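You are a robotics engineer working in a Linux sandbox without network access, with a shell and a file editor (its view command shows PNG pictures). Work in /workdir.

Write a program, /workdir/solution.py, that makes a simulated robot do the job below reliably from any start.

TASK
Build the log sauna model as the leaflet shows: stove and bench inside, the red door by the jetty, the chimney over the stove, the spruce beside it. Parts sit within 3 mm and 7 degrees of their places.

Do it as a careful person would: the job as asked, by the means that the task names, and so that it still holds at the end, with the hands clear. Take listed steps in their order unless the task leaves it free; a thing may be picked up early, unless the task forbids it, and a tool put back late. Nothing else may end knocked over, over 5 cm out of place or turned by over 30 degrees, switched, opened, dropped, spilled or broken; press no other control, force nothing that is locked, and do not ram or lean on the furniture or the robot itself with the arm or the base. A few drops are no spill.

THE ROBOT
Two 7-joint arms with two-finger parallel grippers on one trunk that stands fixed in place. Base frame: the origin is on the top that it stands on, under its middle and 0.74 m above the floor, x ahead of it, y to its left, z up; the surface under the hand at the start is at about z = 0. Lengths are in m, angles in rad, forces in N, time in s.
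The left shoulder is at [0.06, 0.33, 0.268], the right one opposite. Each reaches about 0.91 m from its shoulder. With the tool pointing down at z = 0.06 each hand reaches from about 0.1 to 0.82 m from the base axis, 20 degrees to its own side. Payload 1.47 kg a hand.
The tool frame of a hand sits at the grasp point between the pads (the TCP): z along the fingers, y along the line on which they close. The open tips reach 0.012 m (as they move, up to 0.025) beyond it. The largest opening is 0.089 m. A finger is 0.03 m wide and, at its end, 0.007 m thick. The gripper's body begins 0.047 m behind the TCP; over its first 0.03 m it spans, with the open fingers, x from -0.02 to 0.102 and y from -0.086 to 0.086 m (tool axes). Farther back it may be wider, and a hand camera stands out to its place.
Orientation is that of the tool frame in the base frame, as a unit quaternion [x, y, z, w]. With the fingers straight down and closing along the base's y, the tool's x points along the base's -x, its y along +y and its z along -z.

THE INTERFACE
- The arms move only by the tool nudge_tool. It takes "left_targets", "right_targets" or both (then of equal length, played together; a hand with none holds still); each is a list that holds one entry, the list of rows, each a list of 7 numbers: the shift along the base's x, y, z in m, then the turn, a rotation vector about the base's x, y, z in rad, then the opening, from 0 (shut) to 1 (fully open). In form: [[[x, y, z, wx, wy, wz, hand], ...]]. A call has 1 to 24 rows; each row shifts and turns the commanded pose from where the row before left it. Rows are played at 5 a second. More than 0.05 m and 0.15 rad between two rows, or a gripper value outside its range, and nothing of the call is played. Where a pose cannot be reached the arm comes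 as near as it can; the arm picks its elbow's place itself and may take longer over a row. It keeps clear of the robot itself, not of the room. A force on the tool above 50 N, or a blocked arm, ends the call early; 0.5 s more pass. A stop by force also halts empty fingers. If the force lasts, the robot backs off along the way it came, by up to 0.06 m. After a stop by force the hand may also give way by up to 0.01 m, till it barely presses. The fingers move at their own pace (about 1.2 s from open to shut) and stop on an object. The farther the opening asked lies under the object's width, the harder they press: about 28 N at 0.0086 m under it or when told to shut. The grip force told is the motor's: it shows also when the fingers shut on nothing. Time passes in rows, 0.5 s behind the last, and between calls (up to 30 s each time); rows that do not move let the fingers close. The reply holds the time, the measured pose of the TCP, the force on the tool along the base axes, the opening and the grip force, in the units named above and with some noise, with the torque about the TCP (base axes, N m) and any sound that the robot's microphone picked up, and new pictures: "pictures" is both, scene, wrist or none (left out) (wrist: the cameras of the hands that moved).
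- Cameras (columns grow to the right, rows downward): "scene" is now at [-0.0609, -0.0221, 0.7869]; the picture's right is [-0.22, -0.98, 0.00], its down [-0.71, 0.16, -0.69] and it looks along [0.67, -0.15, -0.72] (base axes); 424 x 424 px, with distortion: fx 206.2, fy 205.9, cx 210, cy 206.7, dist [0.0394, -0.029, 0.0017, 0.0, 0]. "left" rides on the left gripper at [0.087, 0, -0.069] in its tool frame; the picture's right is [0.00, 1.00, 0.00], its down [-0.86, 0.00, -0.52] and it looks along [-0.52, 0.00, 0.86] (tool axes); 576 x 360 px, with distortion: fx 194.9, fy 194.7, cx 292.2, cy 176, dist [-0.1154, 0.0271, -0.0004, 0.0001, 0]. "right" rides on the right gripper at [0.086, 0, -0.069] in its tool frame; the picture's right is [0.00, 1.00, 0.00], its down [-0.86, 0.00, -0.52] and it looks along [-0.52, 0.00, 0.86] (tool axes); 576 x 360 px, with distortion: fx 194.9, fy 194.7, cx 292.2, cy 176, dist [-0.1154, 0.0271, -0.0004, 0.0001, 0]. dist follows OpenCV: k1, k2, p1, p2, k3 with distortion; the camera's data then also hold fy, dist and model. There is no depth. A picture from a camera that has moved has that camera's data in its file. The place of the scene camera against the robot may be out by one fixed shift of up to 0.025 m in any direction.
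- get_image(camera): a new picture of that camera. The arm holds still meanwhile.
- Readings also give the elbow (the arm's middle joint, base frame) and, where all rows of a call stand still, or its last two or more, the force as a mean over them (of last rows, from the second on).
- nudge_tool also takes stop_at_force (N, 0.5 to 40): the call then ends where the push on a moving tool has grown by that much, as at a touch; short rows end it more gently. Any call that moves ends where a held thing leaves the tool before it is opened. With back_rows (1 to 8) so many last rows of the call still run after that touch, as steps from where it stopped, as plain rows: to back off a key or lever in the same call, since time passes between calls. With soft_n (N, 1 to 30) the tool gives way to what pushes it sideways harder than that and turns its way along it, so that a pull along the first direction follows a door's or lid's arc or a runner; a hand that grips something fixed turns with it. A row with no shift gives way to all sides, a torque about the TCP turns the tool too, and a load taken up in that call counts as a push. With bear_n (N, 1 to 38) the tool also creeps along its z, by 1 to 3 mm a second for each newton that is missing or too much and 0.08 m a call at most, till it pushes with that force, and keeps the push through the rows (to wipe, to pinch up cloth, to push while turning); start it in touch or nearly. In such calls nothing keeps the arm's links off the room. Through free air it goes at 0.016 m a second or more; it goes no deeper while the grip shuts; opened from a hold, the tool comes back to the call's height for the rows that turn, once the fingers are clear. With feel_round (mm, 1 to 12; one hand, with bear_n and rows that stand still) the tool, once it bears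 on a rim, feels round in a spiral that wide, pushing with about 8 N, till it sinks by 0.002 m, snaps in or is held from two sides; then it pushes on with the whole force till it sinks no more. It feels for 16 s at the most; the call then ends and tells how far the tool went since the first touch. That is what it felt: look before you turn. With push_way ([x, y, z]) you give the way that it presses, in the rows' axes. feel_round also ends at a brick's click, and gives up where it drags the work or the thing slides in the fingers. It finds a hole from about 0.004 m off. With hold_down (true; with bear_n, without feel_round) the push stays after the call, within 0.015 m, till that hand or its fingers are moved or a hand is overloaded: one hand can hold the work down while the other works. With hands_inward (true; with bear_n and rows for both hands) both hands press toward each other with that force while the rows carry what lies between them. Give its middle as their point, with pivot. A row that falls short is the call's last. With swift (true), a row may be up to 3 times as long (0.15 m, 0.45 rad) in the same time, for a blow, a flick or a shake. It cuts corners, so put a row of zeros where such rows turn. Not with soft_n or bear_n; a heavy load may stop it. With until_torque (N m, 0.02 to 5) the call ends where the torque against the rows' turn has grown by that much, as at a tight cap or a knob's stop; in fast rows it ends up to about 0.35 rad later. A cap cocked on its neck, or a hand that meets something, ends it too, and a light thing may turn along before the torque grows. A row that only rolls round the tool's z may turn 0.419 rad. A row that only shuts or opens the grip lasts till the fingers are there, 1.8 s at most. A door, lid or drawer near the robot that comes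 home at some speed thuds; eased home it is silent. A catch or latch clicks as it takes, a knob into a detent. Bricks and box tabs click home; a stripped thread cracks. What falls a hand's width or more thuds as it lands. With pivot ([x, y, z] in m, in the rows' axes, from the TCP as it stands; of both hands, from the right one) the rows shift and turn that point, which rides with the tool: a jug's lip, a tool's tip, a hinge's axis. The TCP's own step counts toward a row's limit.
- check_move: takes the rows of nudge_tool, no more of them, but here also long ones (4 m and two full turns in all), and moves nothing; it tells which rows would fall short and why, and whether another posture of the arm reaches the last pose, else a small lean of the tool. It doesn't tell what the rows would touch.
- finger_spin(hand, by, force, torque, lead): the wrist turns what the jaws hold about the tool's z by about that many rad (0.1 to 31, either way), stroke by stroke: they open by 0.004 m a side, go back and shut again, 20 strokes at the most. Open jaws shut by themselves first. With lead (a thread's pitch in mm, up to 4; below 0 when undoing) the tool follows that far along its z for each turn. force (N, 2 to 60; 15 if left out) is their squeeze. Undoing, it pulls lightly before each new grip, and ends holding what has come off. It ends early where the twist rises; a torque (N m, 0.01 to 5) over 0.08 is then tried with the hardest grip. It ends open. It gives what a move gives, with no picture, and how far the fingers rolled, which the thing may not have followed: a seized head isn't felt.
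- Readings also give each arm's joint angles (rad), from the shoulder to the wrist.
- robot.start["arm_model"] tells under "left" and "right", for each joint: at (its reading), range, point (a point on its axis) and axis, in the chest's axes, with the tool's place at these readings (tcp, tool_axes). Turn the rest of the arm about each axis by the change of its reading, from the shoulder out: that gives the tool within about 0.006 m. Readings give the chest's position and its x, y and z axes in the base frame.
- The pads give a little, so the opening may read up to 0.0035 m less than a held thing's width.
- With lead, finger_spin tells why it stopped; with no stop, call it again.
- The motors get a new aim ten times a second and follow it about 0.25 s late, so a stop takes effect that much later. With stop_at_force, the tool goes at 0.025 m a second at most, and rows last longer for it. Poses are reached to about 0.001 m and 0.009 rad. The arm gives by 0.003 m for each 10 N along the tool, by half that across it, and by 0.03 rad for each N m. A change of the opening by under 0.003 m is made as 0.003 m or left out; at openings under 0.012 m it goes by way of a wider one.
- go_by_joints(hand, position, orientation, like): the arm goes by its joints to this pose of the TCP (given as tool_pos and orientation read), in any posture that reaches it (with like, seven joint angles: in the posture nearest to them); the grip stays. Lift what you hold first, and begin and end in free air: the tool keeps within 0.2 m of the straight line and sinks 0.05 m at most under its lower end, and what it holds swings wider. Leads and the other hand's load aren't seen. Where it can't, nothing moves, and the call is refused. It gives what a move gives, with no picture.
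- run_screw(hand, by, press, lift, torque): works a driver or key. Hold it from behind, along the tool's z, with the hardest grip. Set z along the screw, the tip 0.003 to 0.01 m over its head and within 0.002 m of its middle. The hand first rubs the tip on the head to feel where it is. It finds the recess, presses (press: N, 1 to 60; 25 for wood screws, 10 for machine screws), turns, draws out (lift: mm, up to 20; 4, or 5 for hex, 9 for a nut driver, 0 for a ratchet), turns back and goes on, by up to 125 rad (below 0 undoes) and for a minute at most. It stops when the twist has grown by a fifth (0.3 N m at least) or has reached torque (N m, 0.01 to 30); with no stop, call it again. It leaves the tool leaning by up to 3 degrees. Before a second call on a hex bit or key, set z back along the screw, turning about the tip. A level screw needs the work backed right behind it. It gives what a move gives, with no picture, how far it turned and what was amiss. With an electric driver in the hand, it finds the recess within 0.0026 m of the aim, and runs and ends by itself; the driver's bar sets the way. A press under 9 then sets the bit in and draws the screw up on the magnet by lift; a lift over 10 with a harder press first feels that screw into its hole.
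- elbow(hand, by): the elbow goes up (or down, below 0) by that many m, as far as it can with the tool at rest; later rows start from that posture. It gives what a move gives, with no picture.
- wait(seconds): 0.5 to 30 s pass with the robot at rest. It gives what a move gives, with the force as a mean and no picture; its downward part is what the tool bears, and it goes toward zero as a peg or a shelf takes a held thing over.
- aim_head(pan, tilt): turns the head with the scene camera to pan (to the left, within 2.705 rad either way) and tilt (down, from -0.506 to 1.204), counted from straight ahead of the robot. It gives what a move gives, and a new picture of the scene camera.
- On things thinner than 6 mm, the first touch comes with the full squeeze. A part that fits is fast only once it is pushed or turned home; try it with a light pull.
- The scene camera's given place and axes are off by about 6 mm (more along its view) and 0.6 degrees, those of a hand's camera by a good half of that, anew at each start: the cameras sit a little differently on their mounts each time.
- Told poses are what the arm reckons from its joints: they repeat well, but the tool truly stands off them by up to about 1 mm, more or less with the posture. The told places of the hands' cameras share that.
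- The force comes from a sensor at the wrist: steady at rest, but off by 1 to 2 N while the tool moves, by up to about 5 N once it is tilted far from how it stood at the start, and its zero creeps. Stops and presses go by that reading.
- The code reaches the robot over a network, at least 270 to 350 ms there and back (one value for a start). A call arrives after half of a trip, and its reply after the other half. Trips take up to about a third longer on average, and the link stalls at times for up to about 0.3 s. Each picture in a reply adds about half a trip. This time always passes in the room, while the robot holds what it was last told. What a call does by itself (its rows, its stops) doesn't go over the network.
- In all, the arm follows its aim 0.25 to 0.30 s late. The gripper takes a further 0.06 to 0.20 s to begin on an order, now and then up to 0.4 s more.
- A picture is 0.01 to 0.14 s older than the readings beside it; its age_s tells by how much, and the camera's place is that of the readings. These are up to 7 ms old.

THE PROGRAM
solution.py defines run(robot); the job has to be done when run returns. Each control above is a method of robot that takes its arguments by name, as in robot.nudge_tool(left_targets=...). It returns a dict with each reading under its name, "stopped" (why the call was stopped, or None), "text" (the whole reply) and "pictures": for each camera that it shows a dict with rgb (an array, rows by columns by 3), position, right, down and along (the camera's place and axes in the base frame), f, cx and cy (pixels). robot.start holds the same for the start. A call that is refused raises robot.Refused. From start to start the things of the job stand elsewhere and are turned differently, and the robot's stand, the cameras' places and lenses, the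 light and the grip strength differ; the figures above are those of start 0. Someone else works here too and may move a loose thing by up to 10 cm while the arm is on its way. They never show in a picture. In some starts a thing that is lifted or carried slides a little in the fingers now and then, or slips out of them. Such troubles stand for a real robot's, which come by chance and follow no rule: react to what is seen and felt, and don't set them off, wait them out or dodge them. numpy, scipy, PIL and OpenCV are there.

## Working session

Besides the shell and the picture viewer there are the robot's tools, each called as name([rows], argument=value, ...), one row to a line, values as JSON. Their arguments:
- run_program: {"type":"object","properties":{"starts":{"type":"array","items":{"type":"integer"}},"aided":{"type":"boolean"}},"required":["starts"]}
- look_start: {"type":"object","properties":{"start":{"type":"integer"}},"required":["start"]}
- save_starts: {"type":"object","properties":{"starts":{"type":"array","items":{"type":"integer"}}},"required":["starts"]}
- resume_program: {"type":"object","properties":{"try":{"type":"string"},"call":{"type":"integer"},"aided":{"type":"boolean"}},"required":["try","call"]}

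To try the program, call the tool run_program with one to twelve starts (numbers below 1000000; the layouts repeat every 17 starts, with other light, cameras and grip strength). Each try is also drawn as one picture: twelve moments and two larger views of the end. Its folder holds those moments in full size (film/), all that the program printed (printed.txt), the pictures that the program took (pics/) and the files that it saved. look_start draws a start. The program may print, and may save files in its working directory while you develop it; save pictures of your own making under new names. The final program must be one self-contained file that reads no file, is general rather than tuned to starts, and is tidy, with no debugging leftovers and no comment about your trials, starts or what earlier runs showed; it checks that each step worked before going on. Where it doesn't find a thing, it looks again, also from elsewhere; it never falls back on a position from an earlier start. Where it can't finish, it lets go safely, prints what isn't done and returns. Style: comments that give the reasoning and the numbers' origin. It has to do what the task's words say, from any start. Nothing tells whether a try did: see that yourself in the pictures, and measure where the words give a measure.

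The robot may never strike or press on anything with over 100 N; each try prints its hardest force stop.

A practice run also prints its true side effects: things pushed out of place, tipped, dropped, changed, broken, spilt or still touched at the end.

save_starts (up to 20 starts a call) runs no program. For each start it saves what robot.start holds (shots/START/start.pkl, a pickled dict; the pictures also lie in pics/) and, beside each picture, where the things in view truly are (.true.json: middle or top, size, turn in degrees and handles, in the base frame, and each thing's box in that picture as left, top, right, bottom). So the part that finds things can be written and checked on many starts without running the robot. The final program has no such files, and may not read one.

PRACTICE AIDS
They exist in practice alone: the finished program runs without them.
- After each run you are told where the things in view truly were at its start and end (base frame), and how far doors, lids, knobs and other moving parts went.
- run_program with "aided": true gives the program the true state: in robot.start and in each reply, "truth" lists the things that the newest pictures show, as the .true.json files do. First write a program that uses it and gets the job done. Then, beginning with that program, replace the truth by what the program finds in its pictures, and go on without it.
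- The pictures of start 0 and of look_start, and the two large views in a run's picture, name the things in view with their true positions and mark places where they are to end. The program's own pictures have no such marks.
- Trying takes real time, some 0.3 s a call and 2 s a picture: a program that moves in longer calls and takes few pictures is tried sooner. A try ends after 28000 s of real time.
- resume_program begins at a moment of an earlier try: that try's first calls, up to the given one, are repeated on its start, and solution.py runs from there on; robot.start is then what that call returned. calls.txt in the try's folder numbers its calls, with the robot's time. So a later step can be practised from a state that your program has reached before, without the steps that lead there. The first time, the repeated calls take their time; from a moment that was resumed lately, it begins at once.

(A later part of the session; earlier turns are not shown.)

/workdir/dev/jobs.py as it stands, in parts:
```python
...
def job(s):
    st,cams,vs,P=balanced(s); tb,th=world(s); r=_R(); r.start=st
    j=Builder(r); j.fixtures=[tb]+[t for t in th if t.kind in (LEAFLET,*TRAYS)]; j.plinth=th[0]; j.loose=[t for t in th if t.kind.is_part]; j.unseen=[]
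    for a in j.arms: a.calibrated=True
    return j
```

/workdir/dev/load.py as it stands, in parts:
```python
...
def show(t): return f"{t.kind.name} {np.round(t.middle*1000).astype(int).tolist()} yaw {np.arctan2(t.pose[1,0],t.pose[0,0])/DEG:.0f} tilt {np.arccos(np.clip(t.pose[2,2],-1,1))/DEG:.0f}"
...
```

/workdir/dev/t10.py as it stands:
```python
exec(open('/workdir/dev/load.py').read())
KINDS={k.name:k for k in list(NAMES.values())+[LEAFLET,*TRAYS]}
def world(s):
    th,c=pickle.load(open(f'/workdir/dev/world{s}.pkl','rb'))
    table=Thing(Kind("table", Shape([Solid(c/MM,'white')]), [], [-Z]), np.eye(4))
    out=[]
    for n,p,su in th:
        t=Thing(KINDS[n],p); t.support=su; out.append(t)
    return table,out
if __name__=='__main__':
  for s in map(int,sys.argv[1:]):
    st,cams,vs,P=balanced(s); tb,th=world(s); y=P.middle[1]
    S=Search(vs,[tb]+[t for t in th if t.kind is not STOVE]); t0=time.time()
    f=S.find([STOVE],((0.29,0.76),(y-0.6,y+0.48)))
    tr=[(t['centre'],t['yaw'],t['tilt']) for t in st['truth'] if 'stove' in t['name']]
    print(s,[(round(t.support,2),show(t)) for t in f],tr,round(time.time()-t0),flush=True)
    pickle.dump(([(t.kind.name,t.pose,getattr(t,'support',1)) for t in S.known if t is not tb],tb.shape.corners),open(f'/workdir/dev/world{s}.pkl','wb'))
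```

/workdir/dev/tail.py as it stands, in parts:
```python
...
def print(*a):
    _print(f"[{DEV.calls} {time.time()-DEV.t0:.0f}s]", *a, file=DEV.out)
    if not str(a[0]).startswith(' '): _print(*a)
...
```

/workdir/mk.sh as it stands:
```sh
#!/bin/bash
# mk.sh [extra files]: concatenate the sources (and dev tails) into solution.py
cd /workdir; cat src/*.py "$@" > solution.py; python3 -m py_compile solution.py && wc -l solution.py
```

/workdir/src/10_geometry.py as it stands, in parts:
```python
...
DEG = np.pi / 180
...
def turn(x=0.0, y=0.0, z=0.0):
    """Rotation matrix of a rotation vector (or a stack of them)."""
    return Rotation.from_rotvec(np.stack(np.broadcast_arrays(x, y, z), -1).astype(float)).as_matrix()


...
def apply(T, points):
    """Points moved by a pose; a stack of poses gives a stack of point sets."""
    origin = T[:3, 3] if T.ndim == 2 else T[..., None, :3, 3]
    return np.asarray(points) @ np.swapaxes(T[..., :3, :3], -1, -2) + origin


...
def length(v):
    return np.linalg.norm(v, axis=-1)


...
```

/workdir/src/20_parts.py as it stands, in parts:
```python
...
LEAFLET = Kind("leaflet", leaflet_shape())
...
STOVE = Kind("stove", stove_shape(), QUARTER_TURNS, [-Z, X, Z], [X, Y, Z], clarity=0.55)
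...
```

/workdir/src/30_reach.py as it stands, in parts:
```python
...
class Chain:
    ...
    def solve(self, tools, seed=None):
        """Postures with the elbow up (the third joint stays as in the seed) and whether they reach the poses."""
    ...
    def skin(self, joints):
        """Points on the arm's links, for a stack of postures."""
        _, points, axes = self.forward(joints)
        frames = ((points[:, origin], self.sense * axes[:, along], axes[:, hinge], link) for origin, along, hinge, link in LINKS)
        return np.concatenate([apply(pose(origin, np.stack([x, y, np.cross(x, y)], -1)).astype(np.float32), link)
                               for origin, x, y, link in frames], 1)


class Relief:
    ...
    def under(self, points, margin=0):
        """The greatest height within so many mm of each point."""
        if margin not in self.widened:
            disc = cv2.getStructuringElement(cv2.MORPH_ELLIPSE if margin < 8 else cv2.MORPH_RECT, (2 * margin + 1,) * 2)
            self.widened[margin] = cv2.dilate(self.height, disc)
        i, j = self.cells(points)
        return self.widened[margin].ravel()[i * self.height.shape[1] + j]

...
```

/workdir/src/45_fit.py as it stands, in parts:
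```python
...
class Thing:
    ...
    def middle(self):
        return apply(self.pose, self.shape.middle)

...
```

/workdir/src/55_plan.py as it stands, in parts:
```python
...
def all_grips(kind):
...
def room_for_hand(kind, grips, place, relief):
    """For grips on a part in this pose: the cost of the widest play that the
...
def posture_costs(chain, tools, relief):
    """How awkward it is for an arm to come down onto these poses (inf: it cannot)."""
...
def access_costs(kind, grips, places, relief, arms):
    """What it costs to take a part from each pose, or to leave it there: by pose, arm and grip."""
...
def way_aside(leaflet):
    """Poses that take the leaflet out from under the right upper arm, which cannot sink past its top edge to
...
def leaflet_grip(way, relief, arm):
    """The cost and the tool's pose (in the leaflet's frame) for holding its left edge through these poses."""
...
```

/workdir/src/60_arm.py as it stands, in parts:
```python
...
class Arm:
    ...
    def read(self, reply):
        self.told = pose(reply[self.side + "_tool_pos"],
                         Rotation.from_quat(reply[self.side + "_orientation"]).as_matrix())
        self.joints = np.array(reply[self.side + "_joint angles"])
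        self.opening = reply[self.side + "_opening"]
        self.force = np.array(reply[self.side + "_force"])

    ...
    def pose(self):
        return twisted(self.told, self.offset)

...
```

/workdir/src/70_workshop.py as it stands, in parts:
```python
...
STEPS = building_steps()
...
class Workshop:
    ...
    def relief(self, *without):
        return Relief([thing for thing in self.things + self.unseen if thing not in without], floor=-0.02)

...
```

```bash
cd /workdir && cat src/55_plan.py
```

```text
# ---------------------------------------------------------------------------
# Grips, and chains of them that take a part from where it lies to its place
# ---------------------------------------------------------------------------

# Ways to come at a part or to leave it: the play of each jaw and the room outside it (mm), and a cost.
JAW_PLAYS = ((7, 4, 0.0), (4, 3, 0.6), (2.5, 2, 1.5), (1.5, 1, 4.0))
HANDOVER_PLAY = 6 * MM
HOVER = 0.045           # the hand stops this far above a grip or a place, to look
# Costs count a slant of 40 degrees as 1. On that scale:
REGRIP_COST, HANDOVER_COST, LEAFLET_COST = 6.0, 12.0, 8.0


class Grips(SimpleNamespace):
    """A table of grips on a part: the tool's pose in the part's frame, the width between the jaws,
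    a cost, and a number shared by the grips that come from one direction to one stretch of the part."""

    def __getitem__(self, chosen):
        return Grips(**{name: column[chosen] for name, column in vars(self).items()})

    def best_by_direction(self, costs, count):
        order = np.lexsort((costs, self.direction))
        rank = np.arange(len(order)) - np.searchsorted(self.direction[order], self.direction[order])
        return order[(rank < count) & np.isfinite(costs[order])]


@functools.cache
def all_grips(kind):
    shape, rows = kind.shape, []
    steps = np.arange(-shape.radius, shape.radius, MM)
    for number, axis in enumerate(kind.grip_axes):
        start = -Z if abs(axis[2]) < 0.5 else X
        cells = shape.middle + np.reshape(steps[:, None, None] * start + steps[:, None] * np.cross(axis, start), (-1, 3))
        enter, leave = shape.crossings(cells, np.tile(axis, (len(cells), 1)))
        hit = enter < leave
        near, far = np.where(hit, enter, np.inf).min(1), np.where(hit, leave, -np.inf).max(1)
        cells, near, far = cells[hit.any(1)] - shape.middle, near[hit.any(1)], far[hit.any(1)]
        for step in range(24):
            way = turn(*axis * step * 15 * DEG) @ start
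            side = np.cross(axis, way)
            x, z = cells @ side, cells @ way
            for aside in np.arange(-4, 5) * (10 * MM if np.ptp(x) > 0.06 else 5 * MM):
                lane, wider_lane = np.abs(x - aside) < 16 * MM, np.abs(x - aside) < 18 * MM
                for tip in (z[lane].min() + np.array([6, 9, 12, 16, 21, 28, 36, 45]) * MM if lane.any() else ()):
                    between, about = lane & (z < tip), wider_lane & (z < tip + 2 * MM)
                    low, high = near[between].min(), far[between].max()
                    # The jaws must meet faces or ridges. On a slope they would squeeze the part out.
                    if max(low - near[about].min(), far[about].max() - high) > 0.4 * MM or tip > z[lane].max() + 3 * MM:
                        continue
                    touched = between & (z > tip - 38 * MM) & (near < low + 0.6 * MM) & (far > high - 0.6 * MM)
                    if touched.sum() < 12 or high - low > 0.06:
                        continue
                    lever = length(cells[touched].mean(0) * [1, 1, 0.5])
                    cost = 30 / np.sqrt(touched.sum() + 20) + (lever / 0.03) ** 2 + abs(aside) / 0.05
                    tcp = shape.middle + aside * side + (low + high) / 2 * axis + (tip - fingertip(high - low)) * way
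                    stretch = 1 + np.sign(aside) * (abs(aside) > 0.025)
                    rows += [(pose(tcp, np.transpose([flip * side, flip * axis, way])), high - low, cost,
                              int(150 * number + 6 * step + 2 * stretch + (flip > 0))) for flip in (1, -1)]
    return Grips(**dict(zip(("tool", "width", "cost", "direction"), map(np.array, zip(*rows)))))


@functools.lru_cache(maxsize=40)
def own_relief(kind, up):
    """The part alone, with this direction of it upward and its middle at the origin, and its pose there."""
    place = pose(rotation=turn_onto(up, UP)) @ pose(-kind.shape.middle)
    return Relief([Thing(kind, place)], around((0, 0), 0.14), floor=-1.0), place


def room_for_hand(kind, grips, place, relief):
    """For grips on a part in this pose: the cost of the widest play that the
    surroundings and the part itself leave the jaws (inf: none), and that play."""
    own, own_place = own_relief(kind, tuple(place[2, :3].round(2)))
    costs, plays = np.full(len(grips.tool), np.inf), np.zeros(len(grips.tool))
    tools, own_tools = ((T @ grips.tool).astype(np.float32) for T in (place, own_place))
    widths = np.round(grips.width / MM) * MM
    # Slanted by more than 70 degrees, the hand's body meets the table before the fingers get anywhere.
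    worth_trying = tools[:, 2, 2] < -np.cos(70 * DEG)
    for width in np.unique(widths[worth_trying]):
        for play, room, cost in JAW_PLAYS:
            left = np.flatnonzero(worth_trying & (widths == width) & np.isinf(costs))
            opening = width + 2 * play * MM
            pads, rest = hand_points(opening)
            # The tips come forward as the jaws close.
            over_ground = 2 * MM + max(fingertip(width) - fingertip(opening), 0)
            for frames, ground, points, margin, least in (
                    (tools, relief, pads, room, over_ground), (own_tools, own, pads, int(play > 3), 0),
                    (tools, relief, rest, room + 3, 5 * MM), (own_tools, own, rest, 3, 2 * MM)):
                left = left[ground.headroom(apply(frames[left], points), margin) > least]
            costs[left], plays[left] = cost, play * MM
    return costs, plays


def posture_costs(chain, tools, relief):
    """How awkward it is for an arm to come down onto these poses (inf: it cannot)."""
    costs = np.full(len(tools), np.inf)
    near = np.flatnonzero(length(apply(tools, [[0, 0, -0.22]])[:, 0] - chain.shoulder) < 0.78)
    if len(near):
        joints, reaches = chain.solve(tools[near])
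        near, joints = near[reaches], joints[reaches]
    if len(near):
        above, reaches = chain.solve(shifted(tools[near], HOVER * UP), joints)
        clear = relief.arm_headroom(chain, joints)
        to_ends = np.minimum(joints - chain.low, chain.high - joints)
        slant = np.arccos(np.clip(-tools[near, 2, 2], -1, 1))
        cost = ((slant / (40 * DEG)) ** 2 + (np.maximum(1 - to_ends / 0.3, 0) ** 2).sum(1)
                + np.maximum(1 - clear / 0.02, 0) * 3 + np.maximum(np.abs(above - joints).max(1) - 0.25, 0) * 5)
        costs[near] = np.where(reaches & (clear > 0), cost, np.inf)
    return costs


def access_costs(kind, grips, places, relief, arms):
    """What it costs to take a part from each pose, or to leave it there: by pose, arm and grip."""
    costs = np.full((len(places), len(arms), len(grips.tool)), np.inf, np.float32)
    room = np.array([room_for_hand(kind, grips, place, relief)[0] for place in places]).reshape(costs.shape[::2])
    where, which = np.nonzero(np.isfinite(room))
    for k, arm in enumerate(arms):
        for some in np.array_split(np.arange(len(where)), len(where) // 2000 + 1):
            i, j = where[some], which[some]
            costs[i, k, j] = room[i, j] + arm.reluctance + posture_costs(arm.chain, places[i] @ grips.tool[j], relief)
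    return costs


def cheapest(costs):
    return np.unravel_index(costs.argmin(), costs.shape)


def resting_poses(kind, relief, arms):
    """Poses in which a part may be set down on the way: on roomy, flat spots within easy reach."""
    pitch = 4 * MM
    spots = np.dstack(np.meshgrid(np.arange(0.25, 0.85, pitch), np.arange(-1.0, 0.9, pitch)))
    ground = relief.under(spots, 2)
    flat = (cv2.dilate(ground, None) - cv2.erode(ground, None) < MM) & (np.abs(ground - TRAY_HEIGHT / 2) < 6 * MM)
    room = cv2.distanceTransform(flat.astype(np.uint8), cv2.DIST_L2, 5) * pitch
    # The arms are most agile about 0.52 m from their shoulders.
    strains = [np.abs(length(spots - arm.chain.shoulder[:2]) - 0.52) for arm in arms]
    poses = []
    for strain in strains + [np.max(strains, 0)]:
        best = cheapest(np.where(room > 0.025, 0.3 * strain - np.minimum(room, 0.08), np.inf))
        room[length(spots - spots[best]) < 0.05] = 0
        for down in kind.downs:
            poses.extend(kind.resting(down, *spots[best], np.arange(12) * 30 * DEG, ground[best]))
    points = apply(np.array(poses), kind.shape.skin(8 * MM))
    level = relief.under(points, 7).max(1) - relief.under(points).min(1) < MM
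    return np.array(poses)[level]


def room_between_hands(first, second):
    """How near two hands with these grips get to each other, as the one comes and the other goes."""
    room = np.inf
    for holder, mover in ((first, second), (second, first)):
        points = np.vstack(hand_points(mover.width + 2 * HANDOVER_PLAY))[::3]
        points = np.vstack([points - back * Z for back in (0, 0.015, 0.03)])
        room = min(room, hand_shape(holder.width).depths(apply(inverse(holder.tool) @ mover.tool, points)).min())
    return room


def meeting_pose(arms, grips, relief):
    """The part's pose in the air in which two arms hold it best with these grips, and its cost."""
    random = np.random.default_rng(0)
    places = pose(random.uniform([0.42, -0.15, 0.2], [0.6, 0.15, 0.3], (4000, 3)), Rotation.random(4000, 0).as_matrix())
    tools = [places @ grip.tool for grip in grips]
    # Each hand comes from its own side and rather from above.
    inward = (tools[0] - tools[1])[:, :3, 2] @ unit(arms[1].chain.shoulder - arms[0].chain.shoulder)
    fit = (inward > 0.9) & (np.maximum(tools[0][:, 2, 2], tools[1][:, 2, 2]) < -0.2)
    costs = np.where(fit, 0, np.inf)
    for arm, tool, grip in zip(arms, tools, grips):
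        for back in (0, 0.1):
            fit = np.isfinite(costs)
            stand = tool[fit] @ pose(-back * Z)
            room = relief.headroom(apply(stand, hand_points(grip.width)[1]), 20)
            costs[fit] += np.where(room > 0.03, posture_costs(arm.chain, stand, relief) / 2, np.inf)
    return places[costs.argmin()], costs.min()


class Move(SimpleNamespace):
    """The next move of a part: an arm takes it (in this frame, one of its symmetries) with a grip,
    perhaps hands it over, and sets it down in a pose, which is final or not. The cost is that of the whole way."""
    handover = drag = None


def plan_direct(part, grips, goals, to_goals, relief, arms):
    totals = access_costs(part.kind, grips, part.pose[None], relief, arms) + grips.cost + to_goals
    goal, arm, grip = best = cheapest(totals)
    return Move(cost=totals[best], part=part, frame=np.eye(4), arm=arms[arm], grip=grips[grip],
                place=goals[goal], final=True)


def plan_detour(part, grips, goals, to_goals, relief, arms):
    """The best way with up to three stops, or with a handover, to turn the part over or to change arms."""
    kind = part.kind
    from_here = access_costs(kind, grips, part.pose @ kind.symmetries, relief, arms)
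    chosen = np.unique(np.concatenate([grips.best_by_direction(grips.cost + costs, 2)
                                       for costs in (0, *from_here.min(0), *to_goals.min(0))]))
    grips, from_here = grips[chosen], from_here[..., chosen]
    rests = resting_poses(kind, relief, arms)
    places = np.concatenate([goals, rests])
    access = np.concatenate([to_goals[..., chosen], access_costs(kind, grips, rests, relief, arms)])
    # Backward from the goal: the cost of finishing from each pose, and from each grip.
    from_place = np.where(np.arange(len(places)) < len(goals), 0, np.inf)
    for _ in range(4):
        onward = access + from_place[:, None, None]
        from_place[len(goals):] = REGRIP_COST + (access + grips.cost + onward.min(0)).min((1, 2))[len(goals):]
    taking, finishing = from_here.min(0) + grips.cost, onward.min(0)

    def move(cost, first, last):
        place = onward[:, last[0], last[1]].argmin()
        return Move(cost=cost, part=part, frame=kind.symmetries[from_here[:, first[0], first[1]].argmin()],
                    arm=arms[first[0]], grip=grips[first[1]], place=places[place], final=place < len(goals))

    best = move((taking + finishing).min(), *[cheapest(taking + finishing)] * 2)
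    # The hands' bodies need the two grips to come from well apart.
    apart = grips.tool[:, :3, 2] @ grips.tool[:, :3, 2].T < np.cos(75 * DEG)
    for giver, taker in itertools.permutations(range(2)):
        totals = np.where(apart, HANDOVER_COST + taking[giver][:, None] + grips.cost + finishing[taker], np.inf)
        for first, second in zip(*np.unravel_index(np.argsort(totals, None)[:1500], totals.shape)):
            if totals[first, second] > best.cost - 1.5 or np.isinf(totals[first, second]):
                break
            room = room_between_hands(grips[first], grips[second])
            total = totals[first, second] + (max(0.015 - room, 0) / 0.005) ** 2
            if room > 4 * MM and total < best.cost - 1.5:
                meeting, cost = meeting_pose((arms[giver], arms[taker]), (grips[first], grips[second]), relief)
                if total + cost / 2 < best.cost:
                    best = move(total + cost / 2, (giver, first), (taker, second))
                    best.handover = SimpleNamespace(arm=arms[taker], grip=grips[second], place=meeting)
    return best


def pressing_pose(part, places, relief, arms):
    """The cost, the arm and the tool's pose (in the part's frame) for a shut hand to press on
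    the part's top, near its centre of weight, and to stay on it through these poses of the part."""
    alone, centre = Relief([part]), apply(part.pose, part.shape.balance)
    spots = centre + MM * np.array([(0, 0, 0)] + [(*p, 0) for r in (5, 9) for p in circle(r, 8)])
    spots[:, 2] = alone.under(spots)
    spots = spots[spots[:, 2] > spots[:, 2].max() - MM]
    spot, yaw, pitch = (grid.ravel() for grid in np.meshgrid(
        np.arange(len(spots)), np.arange(24) * 15 * DEG, np.arange(-6, 7) * 10 * DEG))
    # A slanted hand bears on an edge of its tips.
    tools = hand_pose(spots[spot], yaw, pitch) @ pose(np.outer(np.sign(pitch), 0.016 * X) - fingertip(0) * Z)
    tools, choices = inverse(part.pose) @ tools, []
    for arm in arms:
        costs = arm.reluctance + length((spots[spot] - centre)[:, :2]) / (5 * MM)
        for place in places:
            left = np.flatnonzero(np.isfinite(costs))
            pads, rest = (apply(place @ tools[left], points) for points in hand_points(0))
            clear = (relief.headroom(pads, 3) > 2 * MM) & (relief.headroom(rest, 6) > 6 * MM)
            costs[left] += np.where(clear, posture_costs(arm.chain, place @ tools[left], relief), np.inf) / len(places)
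        choices.append((costs.min(), arm, tools[costs.argmin()]))
    return min(choices, key=lambda choice: choice[0])


def plan_drag(part, relief, arms):
    """A way over level ground to where the jaws can get at a part that lies hemmed in or too far out."""
    kind, middle = part.kind, pose(part.middle)
    steps = np.stack(np.meshgrid(np.arange(-25, 26), np.arange(-25, 26), np.arange(-7, 8), indexing="ij"), -1)
    twists = np.zeros((steps[..., 0].size, 6))
    twists[:, [0, 1, 5]] = steps.reshape(-1, 3) * [8 * MM, 8 * MM, 9 * DEG]
    places = (twisted(middle, twists) @ inverse(middle) @ part.pose).reshape(*steps.shape[:3], 4, 4)
    # The part may brush past things: its outline is taken 3 mm smaller. Its middle has to stay borne.
    points = part.shape.skin(8 * MM)
    points = points - 3 * MM * np.sign(points - part.shape.middle) * (np.abs(points - part.shape.middle) > 3 * MM)
    ground = relief.under(part.middle[None])[0]
    free = np.array([relief.under(apply(row, points)).max(-1) < ground + 5 * MM for row in places])
    free &= relief.under(apply(places, 0.7 * (points[::10] - part.shape.middle) + part.shape.middle)).min(-1) > ground - MM
    here = (steps == 0).all(-1)
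    distance = np.where(here, 0, np.inf)
    for _ in range(45):
        distance = np.where(free | here, np.minimum(distance, minimum_filter(distance, 3) + 1), np.inf)
    cells = np.random.default_rng(0).permutation(np.argwhere(np.isfinite(distance)))[:150]
    grips = all_grips(kind)
    grips = grips[np.isfinite(room_for_hand(kind, grips, part.pose, Relief([], floor=ground))[0])]
    grips = grips[grips.best_by_direction(grips.cost, 3)]
    access = access_costs(kind, grips, places[tuple(cells.T)], relief, arms).min(1) + grips.cost
    # The place is to allow several good grips, not just one.
    costs = np.sort(access, 1)[:, :8].mean(1) + 0.15 * distance[tuple(cells.T)]
    for k in np.argsort(costs)[:min(np.isfinite(costs).sum(), 20)]:
        way = [cells[k]]
        while distance[tuple(way[0])]:
            before = np.argwhere((np.abs(steps - steps[tuple(way[0])]).max(-1) == 1) & (distance < distance[tuple(way[0])]))
            way.insert(0, before[length(steps[tuple(before.T)]).argmin()])
        way = places[tuple(np.transpose(way))]
        cost, arm, tool = pressing_pose(part, way[np.linspace(0, len(way) - 1, 4).astype(int)], relief, arms)
        if np.isfinite(cost):
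            return Move(cost=cost + costs[k], part=part, arm=arm, drag=SimpleNamespace(tool=tool, way=way))
    return Move(cost=np.inf)


def plan(parts, goal, relief_without, arms, whim=0.0):
    """The next move that brings one of these like parts to the goal at the least cost (inf: there is none).
    The grips' costs are changed at random by up to whim, so that a grip that has failed gives way to another."""
    kind = parts[0].kind
    goals, grips = goal @ kind.symmetries, all_grips(kind)[:]
    grips.cost = grips.cost + np.random.default_rng(int(10 * whim)).uniform(0, whim, 2000)[grips.direction]
    to_goals = access_costs(kind, grips, goals, relief_without(*parts), arms)
    best = Move(cost=np.inf)
    for planner, good_enough in ((plan_direct, 4.0), (plan_detour, 4.0 + REGRIP_COST)):
        for part in parts:
            if best.cost > good_enough + whim:
                best = min(best, planner(part, grips, goals, to_goals, relief_without(part), arms), key=lambda m: m.cost)
    return best


def way_aside(leaflet):
    """Poses that take the leaflet out from under the right upper arm, which cannot sink past its top edge to
    reach far things. It is swung back about its left end, away from the parts, and pushed along its length."""
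    end = pose(apply(leaflet.pose, [0, 0.211, 0]))
    swung = pose(end[:3, 3], turn(z=-10 * DEG)) @ pose([0, -0.211, 0])
    # With its left end at y = -0.5 it is clear of that arm and still within the left arm's reach.
    return np.array([leaflet.pose, swung, swung @ pose([0, min(-0.5 - end[1, 3], 0), 0])])


def leaflet_grip(way, relief, arm):
    """The cost and the tool's pose (in the leaflet's frame) for holding its left edge through these poses."""
    up_slope, dip, roll = (grid.ravel() for grid in np.meshgrid((0.08, 0.11, 0.14), np.arange(6) * 0.15, (0, np.pi)))
    level = np.transpose([Z, X, Y]) * [1, -1, -1]
    tools = LEAFLET_FACE @ pose(np.outer(up_slope, Z) + [-0.002, 0.211, 0], turn(x=dip) @ level @ turn(z=roll))
    costs = 0
    for stands in (way[0] @ tools @ pose(-0.07 * Z), *(way[:, None] @ tools), way[-1] @ tools @ pose(-0.07 * Z)):
        clear = relief.headroom(apply(stands, np.vstack(hand_points(0.05))), 6) > 0.01
        costs = costs + np.where(clear, posture_costs(arm.chain, stands, relief), np.inf)
    return costs.min(), tools[costs.argmin()]
```

```bash
cd /workdir && cat src/30_reach.py && cat dev/tail.py && cat dev/jobs.py && cat dev/t11.py
```

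```text
# ---------------------------------------------------------------------------
# Reach and room
# ---------------------------------------------------------------------------

def link_points(spacing, rollers, collar, top=1.0):
    """Points on the hull of rollers (x, z, from y, to y, radius) and a collar (x, z, radius), up to a height."""
    corners = [(u, y, w) for x, z, y0, y1, radius in rollers for u, w in circle(radius, 12, x, z) for y in (y0, y1)]
    corners += [(collar[0], *p) for p in circle(collar[2], 12, 0, collar[1])]
    points = Shape([Solid(corners, "white")]).skin(spacing * MM)
    return points[points[:, 2] < top].astype(np.float32)


# The links' hulls (mm, from pictures; x along the link, y along its hinge), each after the numbers of the
# joints that give its origin, its x and its y. The upper arm bulges to the left and the forearm to the right.
LINKS = ((0, 2, 1, link_points(13, [(0, 0, 40, 100, 50), (105, 0, -45, 100, 50)], (195, 0, 48), top=0.01)),
         (0, 2, 3, link_points(16, [(293, -52, 0, 70, 46)], (195, 0, 48), top=-0.01)),
         (3, 4, 3, link_points(16, [(0, 0, -90, 0, 45), (110, 77, -90, 30, 42)], (200, 77, 42), top=0.03)),
         (4, 4, 5, link_points(28, [(0, 0, -90, 70, 44)], (-142, 0, 42))),
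         (5, 6, 5, link_points(28, [(0, 0, -45, 70, 44), (0, 76, -42, 42, 44)], (97, 76, 44))))


class Chain:
    """One arm's kinematics, from the model that the robot gives of itself."""

    def __init__(self, start, side):
        model = start["arm_model"][side]
        chest = pose(start["chest position"], np.transpose(start["chest axes"]))
        self.at = np.array(model["at"])
        self.points = apply(chest, model["point"])
        self.axes = unit(np.array(model["axis"]) @ chest[:3, :3].T)
        self.tool = chest @ pose(model["tcp"], Rotation.from_matrix(np.transpose(model["tool_axes"])).as_matrix())
        self.shoulder = self.points[0]
        self.sense = np.sign(self.axes[0, 2])       # the left arm counts its odd joints the other way
        # Plans stay off the joints' ends, where the arm swings its elbow down to go on,
        # and off the straight elbow (0.4 rad), where it cannot follow a row.
        self.low, self.high = np.array(model["range"]).T + [[0.3], [-0.3]]
        self.low[3] = 0.6
        self.margin = 8 * MM        # the links touch things 4 mm before their hulls here do

    def forward(self, joints):
        """Tool poses, and each joint's point and axis, for a stack of postures."""
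        rotation, shift, points, axes = np.eye(3)[None], np.zeros((len(joints), 3)), [], []
        for point, axis, angle in zip(self.points, self.axes, (joints - self.at).T[..., None, None]):
            points.append(rotation @ point + shift)
            axes.append(np.broadcast_to(rotation @ axis, shift.shape))
            cross = np.cross(np.eye(3), axis)
            rotation = rotation @ (np.eye(3) + np.sin(angle) * cross + (1 - np.cos(angle)) * (cross @ cross))
            shift = points[-1] - rotation @ point
        return pose(shift, rotation) @ self.tool, np.stack(points, 1), np.stack(axes, 1)

    def solve(self, tools, seed=None):
        """Postures with the elbow up (the third joint stays as in the seed) and whether they reach the poses."""
        joints = self.rough_postures(tools) if seed is None else np.array(seed, float)
        busy = np.arange(len(tools))
        for _ in range(25):
            reached, points, axes = self.forward(joints[busy])
            error = twist_between(reached, tools[busy]) * [1, 1, 1, 0.3, 0.3, 0.3]
            jacobian = np.concatenate([np.cross(axes, reached[:, None, :3, 3] - points), 0.3 * axes], 2)
            jacobian[:, 2] = 0
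            damped = jacobian.transpose(0, 2, 1) @ jacobian + 1e-4 * np.eye(6)
            step = (jacobian @ np.linalg.solve(damped, error[..., None]))[..., 0]
            joints[busy] += step / np.maximum(1, np.abs(step).max(1, keepdims=True) / 0.5)
            joints[:, 3] = np.maximum(joints[:, 3], 0.5)
            busy = busy[length(error) > 0.5 * MM]
            if not len(busy):
                break
        joints[:, 6] = (joints[:, 6] + np.pi) % (2 * np.pi) - np.pi
        reaches = ((joints > self.low) & (joints < self.high)).all(1)
        reaches[busy] = False
        return joints, reaches

    def rough_postures(self, tools):
        """A half-bent arm that faces each pose's wrist, with the hand rolled to suit."""
        way = apply(tools, [[0, 0, -0.25]])[:, 0] - self.shoulder
        joints = np.tile([0, 0.3, 0, 1.6, 0, 1.2, 0], (len(tools), 1))
        heading = np.arctan2(way[:, 1], way[:, 0])
        # Turned far to the right, the shoulder's bulge would face the leaflet: there the third joint takes a share.
        share = 0.8 * np.clip(heading + 0.45, -0.8, 0)
        joints[:, 0], joints[:, 2] = self.sense * (heading - share), self.sense * share
        roll = Rotation.from_matrix((inverse(self.forward(joints)[0]) @ tools)[:, :3, :3]).as_quat()
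        joints[:, 6] = self.sense * 2 * np.arctan(roll[:, 2] / (roll[:, 3] + 1e-12))
        return joints

    def skin(self, joints):
        """Points on the arm's links, for a stack of postures."""
        _, points, axes = self.forward(joints)
        frames = ((points[:, origin], self.sense * axes[:, along], axes[:, hinge], link) for origin, along, hinge, link in LINKS)
        return np.concatenate([apply(pose(origin, np.stack([x, y, np.cross(x, y)], -1)).astype(np.float32), link)
                               for origin, x, y, link in frames], 1)


class Relief:
    """A height map of the table and what stands on it, with cells of 1 mm. A pose that is free
    in such a map can also be reached from straight above, which is how the hands come and go."""

    def __init__(self, things, area=((0.1, 0.85), (-1.2, 1.0)), floor=0.0):
        self.corner, self.floor = np.array(area)[:, 0], floor
        self.height = np.full(np.rint(np.ptp(area, axis=1) / MM).astype(int), floor, np.float32)
        self.widened = {0: self.height}
        for thing in things:
            self.add(thing)

    def add(self, thing):
        self.widened = {0: self.height}
        for solid in thing.shape.solids:
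            self.add_solid(solid, thing.pose)

    def add_solid(self, solid, place):
        (i0, i1), (j0, j1) = ((cells.min(), cells.max() + 1) for cells in self.cells(apply(place, solid.corners)))
        x, y = np.ogrid[i0:i1, j0:j1]
        x, y = x * MM + self.corner[0], y * MM + self.corner[1]
        top, bottom = np.inf, -np.inf
        for a, b, c, d in solid.planes @ inverse(place):
            z = -(a * x + b * y + d) / (c + 1e-12)
            top, bottom = (np.minimum(top, z), bottom) if c + 1e-12 > 0 else (top, np.maximum(bottom, z))
        window = self.height[i0:i1, j0:j1]
        np.maximum(window, np.where(top >= bottom, top, self.floor), out=window, casting="unsafe")

    def cells(self, points):
        return [((points[..., k] - corner) / MM + 0.5).clip(0, size - 1).astype(int)
                for k, (corner, size) in enumerate(zip(self.corner.tolist(), self.height.shape))]

    def under(self, points, margin=0):
        """The greatest height within so many mm of each point."""
        if margin not in self.widened:
            disc = cv2.getStructuringElement(cv2.MORPH_ELLIPSE if margin < 8 else cv2.MORPH_RECT, (2 * margin + 1,) * 2)
            self.widened[margin] = cv2.dilate(self.height, disc)
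        i, j = self.cells(points)
        return self.widened[margin].ravel()[i * self.height.shape[1] + j]

    def headroom(self, points, margin):
        """For each set of points, how far it could sink with that margin to the sides."""
        return (points[..., 2] - self.under(points, margin)).min(-1)

    def let_down(self, shape, place, pivot):
        """The pose in which a thing comes to rest if its weight acts at the pivot: it may lean on a tray's edge."""
        for _ in range(3):
            points = apply(place, shape.skin(4 * MM))
            centre = apply(place, shape.middle) + pivot
            lifts = np.c_[np.ones(len(points)), (points - centre)[:, :2]]
            lift, slope_x, slope_y = linprog([1, 0, 0], -lifts, points[:, 2] - self.under(points),
                                             bounds=[(None, None), (-0.15, 0.15), (-0.15, 0.15)]).x
            place = twisted(pose(centre), [0, 0, lift, slope_y, -slope_x, 0]) @ pose(-centre) @ place
        return place

    def arm_headroom(self, chain, joints):
        return self.headroom(chain.skin(joints), 7) - chain.margin




# ---- dev tail ----
import pickle, time, traceback, sys
np.set_printoptions(precision=3, suppress=True, linewidth=170)
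def show(t): return f"{t.kind.name} {np.round(t.middle*1000).astype(int).tolist()} yaw {np.arctan2(t.pose[1,0],t.pose[0,0])/DEG:.0f} tilt {np.arccos(np.clip(t.pose[2,2],-1,1))/DEG:.0f} s{t.support:.2f}"
DEV = SimpleNamespace(calls=0, t0=time.time(), job=None, looks=0, reply=None, out=open('log.txt', 'w', buffering=1))
_print = print
def print(*a):
    _print(f"[{DEV.calls} {time.time()-DEV.t0:.0f}s]", *a, file=DEV.out)
    if not str(a[0]).startswith(' '): _print(*a)
def _wrap(cls, name, before=None, after=None):
    old = getattr(cls, name)
    def new(self, *a, **k):
        if before: before(self, *a, **k)
        r = old(self, *a, **k)
        if after: after(self, r, *a, **k)
        return r
    setattr(cls, name, new)
def _state(j):
    f = lambda t: dict(vars(t), kind=t.kind.name, corners=t.shape.corners if t.kind.name in ('table', 'obstacle') else None)
    return dict(plinth=j.plinth and f(j.plinth), **{n: [f(t) for t in getattr(j, n)] for n in ('fixtures', 'loose', 'built', 'unseen')},
                flags={k: v for k, v in vars(j).items() if isinstance(v, (int, bool))},
                arms=[dict({k: v for k, v in vars(a).items() if k not in ('robot', 'chain', 'camera', 'load')}, load=a.load and f(a.load), correction=a.camera.correction, white=a.camera.white) for a in j.arms])
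class _Over(BaseException): pass
_read = Arm.read
def _readw(arm, r):
    _read(arm, r)
    if DEV.job and r is not arm.robot.start:
        DEV.calls += 1; DEV.reply = r
        print(f"      . {arm.side[0]} {sys._getframe(2).f_code.co_name}/{sys._getframe(3).f_code.co_name} t{r['clock']:.0f}", (arm.told[:3, 3] * 1000).round(1), f"o{arm.opening*1000:.1f}", arm.force, (r['stopped'] or '')[:110].replace('the force on the tool changed by as much as was asked; the commanded pose now lies on the ', 'TOUCH'), [l for l in r['text'].splitlines() if 'sound' in l or 'heard' in l] or '')
        if time.time() - DEV.t0 > LIMIT: raise _Over
Arm.read = _readw
def _looked(arm, view):
    r = DEV.reply; DEV.looks += 1
    pickle.dump(dict(call=DEV.calls, side=arm.side, pic=r['pictures'][arm.side], opening=arm.opening, truth=r.get('truth'), state=_state(DEV.job), by=sys._getframe(2).f_code.co_name), open(f'look{DEV.calls:04d}.pkl', 'wb'))
_wrap(Arm, 'look', after=_looked)
def _checkpoint(j, step, troubles):
    pickle.dump(_state(j), open(f'state{DEV.calls:04d}.pkl', 'wb')); print(' == step', step, KIT[step].name, troubles)
_wrap(Builder, 'advance', before=_checkpoint)
_wrap(Builder, 'survey', after=lambda j, r: [print('    ', show(t), round(t.redness or 0, 2)) for t in j.things])
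_wrap(Builder, 'note', after=lambda j, r, part, views: j.surveyed and print('   note', sys._getframe(2).f_code.co_name, show(part)))
_wrap(Builder, 'examine', before=lambda j, part, *a: print('   examine', show(part)))
_wrap(Builder, 'find_near', before=lambda j, kind, point, *a: print('   find_near', kind.name, (point * 1000).round()))
_wrap(Builder, 'sweep', before=lambda j: print('   sweep; missing', len(j.missing()), [k.name for k in j.missing()][:3]))
_wrap(Builder, 'calibrate', before=lambda j, a: setattr(DEV, 'cal', a.calibrated), after=lambda j, r, a: DEV.cal or print('   calibrated', a.side, twist_between(np.eye(4), a.camera.correction) * 1000, show(j.plinth)))
def _conf(j, part, views): DEV.before = part.pose
_wrap(Builder, 'confirm', before=_conf, after=lambda j, r, part, views: print('   confirm', r, show(part), (twist_between(DEV.before, part.pose) * 1000).round(1), round(part.redness or 0, 2)))
_sl = lambda T: round(np.arccos(np.clip(-T[2, 2], -1, 1)) / DEG)
_wrap(Builder, 'take', before=lambda j, m: print('   take', m.arm.side, show(m.part), f'cost {m.cost:.1f} final {m.final} handover {bool(m.handover)} slant', [_sl(m.part.pose @ m.frame @ m.grip.tool), _sl(m.place @ (m.handover or m).grip.tool)], 'grip', (m.grip.tool[:3, 3] * 1000).round(), 'w', round(m.grip.width * 1000)))
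_wrap(Builder, 'drag', before=lambda j, m: print('   drag', m.arm.side, show(m.part), _sl(m.part.pose @ m.drag.tool), 'to', show(Thing(m.part.kind, m.drag.way[-1]))))
_wrap(Builder, 'unload', before=lambda j, a, *r: print('   unload', a.side, a.load.kind.name, a.empty, a.load.astray))
def _restore(j, d):
    kinds = {k.name: k for k in globals().values() if isinstance(k, Kind)}
    def f(x):
        k = kinds.get(x['kind']) or Kind(x['kind'], Shape([Solid(x['corners'] / MM, 'white')]), [], [-Z])
        t = Thing(k, x['pose']); vars(t).update({a: b for a, b in x.items() if a not in ('kind', 'corners')}); return t
    j.plinth = d['plinth'] and f(d['plinth']); vars(j).update(d['flags'])
    for n in ('fixtures', 'loose', 'built', 'unseen'): setattr(j, n, [f(x) for x in d[n]])
    for a, x in zip(j.arms, d['arms']):
        vars(a).update({k: v for k, v in x.items() if k not in ('load', 'correction', 'white')})
        a.load = x['load'] and f(x['load']); a.camera.correction, a.camera.white = x['correction'], x['white']
LIMIT, _run, _Builder = 3000, run, Builder
def run(robot):
    import os, resource
    start = robot.start
    def made(robot):
        if start['clock'] > 0:
            d, n = open('/workdir/dev/resume.txt').read().split(); DEV.calls = int(n)
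            robot.start = pickle.load(open(f'/workdir/runs/{d}/start.pkl', 'rb'))
        pickle.dump(robot.start, open('start.pkl', 'wb')); j = _Builder(robot)
        if start['clock'] > 0: _restore(j, pickle.load(open(f'/workdir/runs/{d}/state{int(n):04d}.pkl', 'rb')))
        DEV.job = j
        return j
    globals()['Builder'] = made
    try:
        if os.path.exists('/workdir/dev/hook.py'): exec(open('/workdir/dev/hook.py').read(), globals())
        _run(robot)
    except (Exception, _Over):
        print(traceback.format_exc()[-700:])
    pickle.dump(_state(DEV.job), open('final.pkl', 'wb'))
    print('end: built', len(DEV.job.built), f'{time.time()-DEV.t0:.0f}s cpu {time.process_time():.0f}s rss {resource.getrusage(0).ru_maxrss // 1000}')
__name__='x'
exec(open('/workdir/dev/t10.py').read())
def job(s):
    st,cams,vs,P=balanced(s); tb,th=world(s); r=_R(); r.start=st
    j=Builder(r); j.fixtures=[tb]+[t for t in th if t.kind in (LEAFLET,*TRAYS)]; j.plinth=th[0]; j.loose=[t for t in th if t.kind.is_part]; j.unseen=[]
    for a in j.arms: a.calibrated=True
    return j
__name__='x'
exec(open('/workdir/dev/t10.py').read())
class R: pass
for s in map(int,sys.argv[1:]):
    st,cams,vs,P=balanced(s); tb,th=world(s); r=R(); r.start=st
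    j=Builder(r); j.fixtures=[tb]+[t for t in th if t.kind in (LEAFLET,*TRAYS)]; j.plinth=th[0]; j.loose=[t for t in th if t.kind.is_part]; j.unseen=[]
    j.right.calibrated=True; j.left.parked=True
    for t in j.loose:
        if t.kind is LONG_LOG: t.redness=redness(t,Search(vs).nearest_views(t))
    j.tell_doors(); print('--',s,sorted(round(float(t.redness),2) for t in j.loose if t.kind in LOGS))
    for kind,seat in building_steps():
      for _ in range(4):
        parts=[t for t in j.loose if t.kind is kind]; t0=time.time()
        if not parts: print('none',kind.name); break
        m=plan(parts,j.plinth.pose@seat,j.relief,j.arms)
        if np.isinf(m.cost): print('\n  NO PLAN',kind.name,[show(p) for p in parts],f'{time.time()-t0:.0f}s'); m.part=parts[0]; m.final=True; m.place=j.plinth.pose@seat
        else:
            sl=[round(np.arccos(np.clip(-(p@m.grip.tool)[2,2],-1,1))/DEG) for p in (m.part.pose@m.frame,m.place)]
            print(f"{kind.name[:5]}:{m.arm.side[0]}{'H' if m.handover else ''}{'' if m.final else '*'} {m.cost:.1f} {sl[0]}/{sl[1]} {time.time()-t0:.0f}s;",end=' ',flush=True)
        m.part.pose=m.place
        if m.final: j.loose.remove(m.part); j.built.append(m.part); break
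    print()
```

```bash
cd /workdir
cat dev/t9.py; grep -rh "blocked" runs/*/log.txt | head -3; cat src/10_geometry.py | sed -n 1,110p
```

```text
exec(open('/workdir/dev/jobs.py').read())
j=job(33); L=[t for t in j.fixtures if t.kind is LEAFLET][0]; ch=j.right.chain; az=np.arctan2(-0.555,0.649)
end=apply(L.pose,[0,0.211,0]); n=np.cumsum([len(l[3]) for l in LINKS])
for yaw,ye in ((-10,-.5),(-20,-.5),(-10,-.46),(-20,-.46),(-20,-.43)):
    L.pose=pose(end,turn(z=yaw*DEG))@pose([0,-.211+ye-end[1],0]); R=j.relief(); out=[]
    for sl in (40,50,60):
        T=hand_pose([0.709,-0.885,0.018],az,sl*DEG)@pose(-0.02*Z); q,ok=ch.solve(T[None]); P=ch.skin(q)[0]; h=P[:,2]-R.under(P,7)
        out.append((bool(ok[0]),round(q[0,1],2),round(q[0,3],2),[int(x.min()*1000) for x in np.split(h,n[:-1])]))
    print(yaw,ye,*out)
t=[t for t in j.loose if t.kind is STOVE][0]; g=all_grips(STOVE); R=j.relief(t)
for S in STOVE.symmetries:
    c,_=room_for_hand(STOVE,g,t.pose@S,R); T=t.pose@S@g.tool; pc=posture_costs(ch,T,R); ok=np.isfinite(c+pc); q,re=ch.solve(T[np.isfinite(c)])
    print(np.isfinite(c).sum(),np.isfinite(pc).sum(),ok.sum(),re.sum(),np.unique(np.round(np.arccos(-T[np.isfinite(c)][re][:,2,2])/DEG)),np.round(R.arm_headroom(ch,q[re])*1000)[:10] if re.any() else '')
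[51 226s]       . r play/slide t161 [ 718.6 -732.3   71. ] o0.0 [ 0.1  0.6 -0.3] stopped in row 3 (right hand): the arm was blocked (upper arm on something outside); the commanded pose is now 
[72 290s]       . r play/slide t214 [ 717.9 -731.7   65. ] o0.0 [ 0.   0.6 -0.2] stopped in row 4 (right hand): the arm was blocked (upper arm on something outside); the commanded pose is now 
[94 352s]       . r play/slide t271 [ 718.1 -734.    53.3] o0.0 [ 0.5  0.2 -0.6] stopped in row 5 (right hand): the arm was blocked (upper arm on something outside); the commanded pose is now 
import functools
import itertools
from types import SimpleNamespace

import cv2
import numpy as np
from scipy.ndimage import minimum_filter
from scipy.optimize import linprog
from scipy.spatial import ConvexHull
from scipy.spatial.transform import Rotation

MM = 1e-3
DEG = np.pi / 180
UP = np.array([0.0, 0.0, 1.0])


class Trouble(Exception):
    """A step did not work; the caller may look again and retry."""


# ---------------------------------------------------------------------------
# Poses (4 x 4 matrices) and convex bodies
# ---------------------------------------------------------------------------

def pose(position=(0, 0, 0), rotation=np.eye(3)):
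    """A pose, or a stack of poses from stacks of positions and rotations."""
    position, rotation = np.asarray(position, float), np.asarray(rotation, float)
    T = np.zeros(np.broadcast_shapes(position.shape[:-1], rotation.shape[:-2]) + (4, 4))
    T[..., :3, :3], T[..., :3, 3], T[..., 3, 3] = rotation, position, 1
    return T


def turn(x=0.0, y=0.0, z=0.0):
    """Rotation matrix of a rotation vector (or a stack of them)."""
    return Rotation.from_rotvec(np.stack(np.broadcast_arrays(x, y, z), -1).astype(float)).as_matrix()


def inverse(T):
    return np.linalg.inv(T)


def apply(T, points):
    """Points moved by a pose; a stack of poses gives a stack of point sets."""
    origin = T[:3, 3] if T.ndim == 2 else T[..., None, :3, 3]
    return np.asarray(points) @ np.swapaxes(T[..., :3, :3], -1, -2) + origin


def shifted(T, shift):
    return pose(T[..., :3, 3] + shift, T[..., :3, :3])


def twisted(T, twist):
    """T shifted by twist[:3] and turned by twist[3:] about its own origin (base axes)."""
    twist = np.asarray(twist)
    return pose(T[..., :3, 3] + twist[..., :3], turn(*twist[..., 3:].T) @ T[..., :3, :3])


def twist_between(A, B):
    """The twist that takes pose A to pose B."""
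    rotation = Rotation.from_matrix(B[..., :3, :3] @ np.swapaxes(A[..., :3, :3], -1, -2))
    return np.concatenate([B[..., :3, 3] - A[..., :3, 3], rotation.as_rotvec()], -1)


def gap(A, B):
    """Distance and angle between two poses."""
    twist = twist_between(A, B)
    return length(twist[..., :3]), length(twist[..., 3:])


def length(v):
    return np.linalg.norm(v, axis=-1)


def unit(v):
    return v / (length(v)[..., None] + 1e-12)


def turn_onto(a, b):
    """The smallest rotation that takes direction a to direction b."""
    return Rotation.align_vectors([b], [a])[0].as_matrix()


class Solid:
    """A convex body of one colour, from its corner points in mm."""

    def __init__(self, points, colour):
        points = np.array(points, float) * MM
        hull = ConvexHull(points)
        self.colour = colour
        self.corners = points[hull.vertices]
        self.triangles = points[hull.simplices]
        _, first = np.unique(np.round(hull.equations, 5) + 0.0, axis=0, return_index=True)
        self.planes = hull.equations[first]

    def edges(self):
        """Both ends and both face normals of each edge."""
        on_plane = np.abs(self.corners @ self.planes[:, :3].T + self.planes[:, 3]) < 1e-6
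        for a, b in itertools.combinations(range(len(self.corners)), 2):
            faces = np.flatnonzero(on_plane[a] & on_plane[b])
            if len(faces) == 2:
                yield self.corners[a], self.corners[b], *self.planes[faces, :3]


def box(x0, x1, y0, y1, z0, z1, colour):
    return Solid(list(itertools.product((x0, x1), (y0, y1), (z0, z1))), colour)


def prism(outline, start, end, colour, axis=0):
    """An outline drawn out along the given axis."""
    return Solid([np.insert(np.array(p, float), axis, s) for p in outline for s in (start, end)], colour)
```

```bash
cd /workdir && cat > dev/t9.py <<'EOF'
exec(open('/workdir/dev/jobs.py').read())
j=job(33); L=[t for t in j.fixtures if t.kind is LEAFLET][0]; ch=j.right.chain; az=np.arctan2(-0.555,0.649)
n=np.cumsum([len(l[3]) for l in LINKS]); L.pose=way_aside(L)[-1]
t=[t for t in j.loose if t.kind is STOVE][0]; g=all_grips(STOVE); R=j.relief(t); print(show(t), np.degrees(az))
for dy in (0,-20,20,-30,30):
  for S in STOVE.symmetries:
    P=pose(t.middle)@pose(rotation=turn(z=dy*DEG))@pose(-t.middle)@t.pose@S
    c,_=room_for_hand(STOVE,g,P,R); T=P@g.tool; pc=posture_costs(ch,T,R); ok=np.isfinite(c+pc); q,re=ch.solve(T[np.isfinite(c)])
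    print(dy,np.isfinite(c).sum(),np.isfinite(pc).sum(),ok.sum(),re.sum(),np.unique(np.round(np.arccos(-T[np.isfinite(c)][re][:,2,2])/DEG)))
    for qq,TT in list(zip(q[re],T[np.isfinite(c)][re]))[::max(1,re.sum()//2)]:
        Pk=ch.skin(qq[None])[0]; h=Pk[:,2]-R.under(Pk,7); print('    ',qq.round(2),round(np.arccos(-TT[2,2])/DEG),[int(x.min()*1000) for x in np.split(h,n[:-1])],(Pk[h.argmin()]*1000).round())
    break
print((apply(L.pose,[[0,-.211,0],[0,.211,0]])*1000).round())
EOF
python dev/t9.py
```

```text
stove [709, -885, 17] yaw 87 tilt 0 -40.53579714837067
0 1226 0 0 23 [45. 60.]
     [-0.7   1.35 -0.38  0.76  1.72  0.81 -1.78] 60 [3, 61, 92, 73, 60] [ 161. -465.  263.]
     [-0.71  1.41 -0.37  0.68  1.71  0.8  -1.75] 60 [-7, 48, 71, 58, 47] [ 159. -466.  253.]
     [-0.72  1.4  -0.35  0.6   1.23  0.8  -1.38] 45 [-5, 48, 70, 86, 103] [ 158. -467.  254.]
-20 1190 282 70 70 [45. 60.]
     [-0.57  1.23 -0.3   0.96  1.95  0.39 -1.86] 60 [119, 123, 161, 64, 78] [ 518. -723.   93.]
     [-0.6   1.29 -0.27  0.83  1.09  0.42  2.09] 45 [68, 96, 138, 92, 107] [ 180. -468.  299.]
20 1201 208 53 53 [45. 60.]
     [-0.59  1.31 -0.08  0.77 -0.8   0.56  1.27] 45 [78, 96, 134, 89, 86] [ 187. -469.  297.]
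     [-0.59  1.27 -0.04  0.9  -1.48  0.55  1.89] 60 [87, 103, 145, 66, 46] [ 676. -707.   74.]
     [-0.61  1.42 -0.07  0.64 -1.28  0.54  1.67] 60 [38, 68, 98, 59, 60] [ 175. -467.  277.]
-30 1175 239 73 73 [30. 45. 60.]
     [-0.53  1.26 -0.24  0.89  2.05  0.16 -1.87] 60 [238, 166, 166, 64, 67] [ 559. -688.   93.]
     [-0.57  1.26 -0.23  0.91  0.88  0.26 -0.74] 45 [110, 112, 152, 80, 98] [ 507. -740.  108.]
     [-0.64  1.33 -0.23  0.69  0.42  0.64 -0.33] 30 [39, 78, 118, 149, 120] [ 173. -469.  286.]
30 1149 240 39 39 [45. 60.]
     [-0.62  1.23 -0.11  0.94 -0.73  0.34  1.1 ] 45 [63, 97, 141, 84, 85] [ 173. -466.  303.]
     [-0.62  1.29 -0.12  0.8  -0.59  0.4   0.97] 45 [51, 89, 127, 92, 93] [ 174. -467.  292.]
     [-0.65  1.35 -0.1   0.76 -1.4   0.31  1.71] 60 [15, 70, 101, 62, 51] [ 164. -465.  274.]
[[ 234. -912.    0.]
 [ 307. -497.    0.]]
```

```bash
cd /workdir && sed -i 's/        share = 0.8 \* np.clip(heading + 0.45, -0.8, 0)/        share = self.swivel * np.clip(heading + 0.45, -0.8, 0)/; s/^        self.margin = 8 \* MM .*/&\n        self.swivel = 0.8/' src/30_reach.py && ./mk.sh && cat > dev/t9.py <<'EOF'
exec(open('/workdir/dev/jobs.py').read())
for s in map(int,sys.argv[1:]):
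  j=job(s); L=[t for t in j.fixtures if t.kind is LEAFLET][0]; ch=j.right.chain; home=L.pose; way=way_aside(L)
  far=[t for t in j.loose if length((t.middle-ch.shoulder)[:2])>0.76 and t.middle[1]<-0.4]
  for t in far:
    seat=[q for k,q in STEPS if k is t.kind][0]; out=[]
    for lp,sw in ((home,0.8),(way[-1],0.8),(way[-1],0.0),(way[-1]@pose([0,-.025,0]),0.8)):
        L.pose=lp; ch.swivel=sw
        g=all_grips(t.kind); c=access_costs(t.kind,g,t.pose@t.kind.symmetries,j.relief(t),[j.right])+g.cost
        out.append(f'{c.min():.1f}/{np.isfinite(c).sum()}')
    print(s%17,show(t),round(length((t.middle-ch.shoulder)[:2]),3),*out,flush=True)
  L.pose=home; print('  leaflet grip',[round(leaflet_grip(np.array([way[0],way[1],way[2]@pose([0,-d,0])]),j.relief(L),j.left)[0],1) for d in (0,.025,.04)])
EOF
export OMP_NUM_THREADS=1 OPENBLAS_NUM_THREADS=1; (python dev/t9.py 18 19 23 > /tmp/a.txt 2>&1 &) ; python dev/t9.py 29 32 33; sleep 5; cat /tmp/a.txt
```

```text
2142 solution.py
12 short log [712, -727, 6] yaw 76 tilt 90 0.763 inf/0 inf/0 inf/0 inf/0
12 stove [712, -896, 10] yaw 64 tilt 90 0.864 inf/0 10.6/8 inf/0 10.6/8
  leaflet grip [np.float64(9.1), np.float64(9.1), np.float64(9.2)]
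15 bench [728, -802, 11] yaw 173 tilt 135 0.817 inf/0 2.2/114 2.2/116 2.2/114
15 stove [601, -865, 26] yaw 28 tilt 0 0.761 4.3/684 1.4/874 1.4/958 1.4/874
  leaflet grip [np.float64(9.1), np.float64(9.1), np.float64(9.3)]
16 stove [709, -885, 17] yaw 87 tilt 0 0.854 inf/0 inf/0 inf/0 4.6/96
  leaflet grip [np.float64(9.1), np.float64(9.1), np.float64(9.3)]
1 bench [695, -839, 21] yaw 65 tilt 15 0.814 inf/0 2.6/165 2.6/126 2.6/165
1 stove [603, -908, 26] yaw -0 tilt 0 0.793 inf/0 2.1/860 2.1/880 2.1/888
  leaflet grip [np.float64(9.1), np.float64(9.1), np.float64(9.2)]
2 stove [721, -873, 11] yaw -8 tilt 90 0.855 inf/0 4.5/110 7.1/70 4.0/146
  leaflet grip [np.float64(9.1), np.float64(9.1), np.float64(9.4)]
6 stove [666, -811, 25] yaw 65 tilt 0 0.773 inf/0 1.5/878 1.5/846 1.5/878
  leaflet grip [np.float64(9.2), np.float64(9.2), np.float64(9.4)]
```

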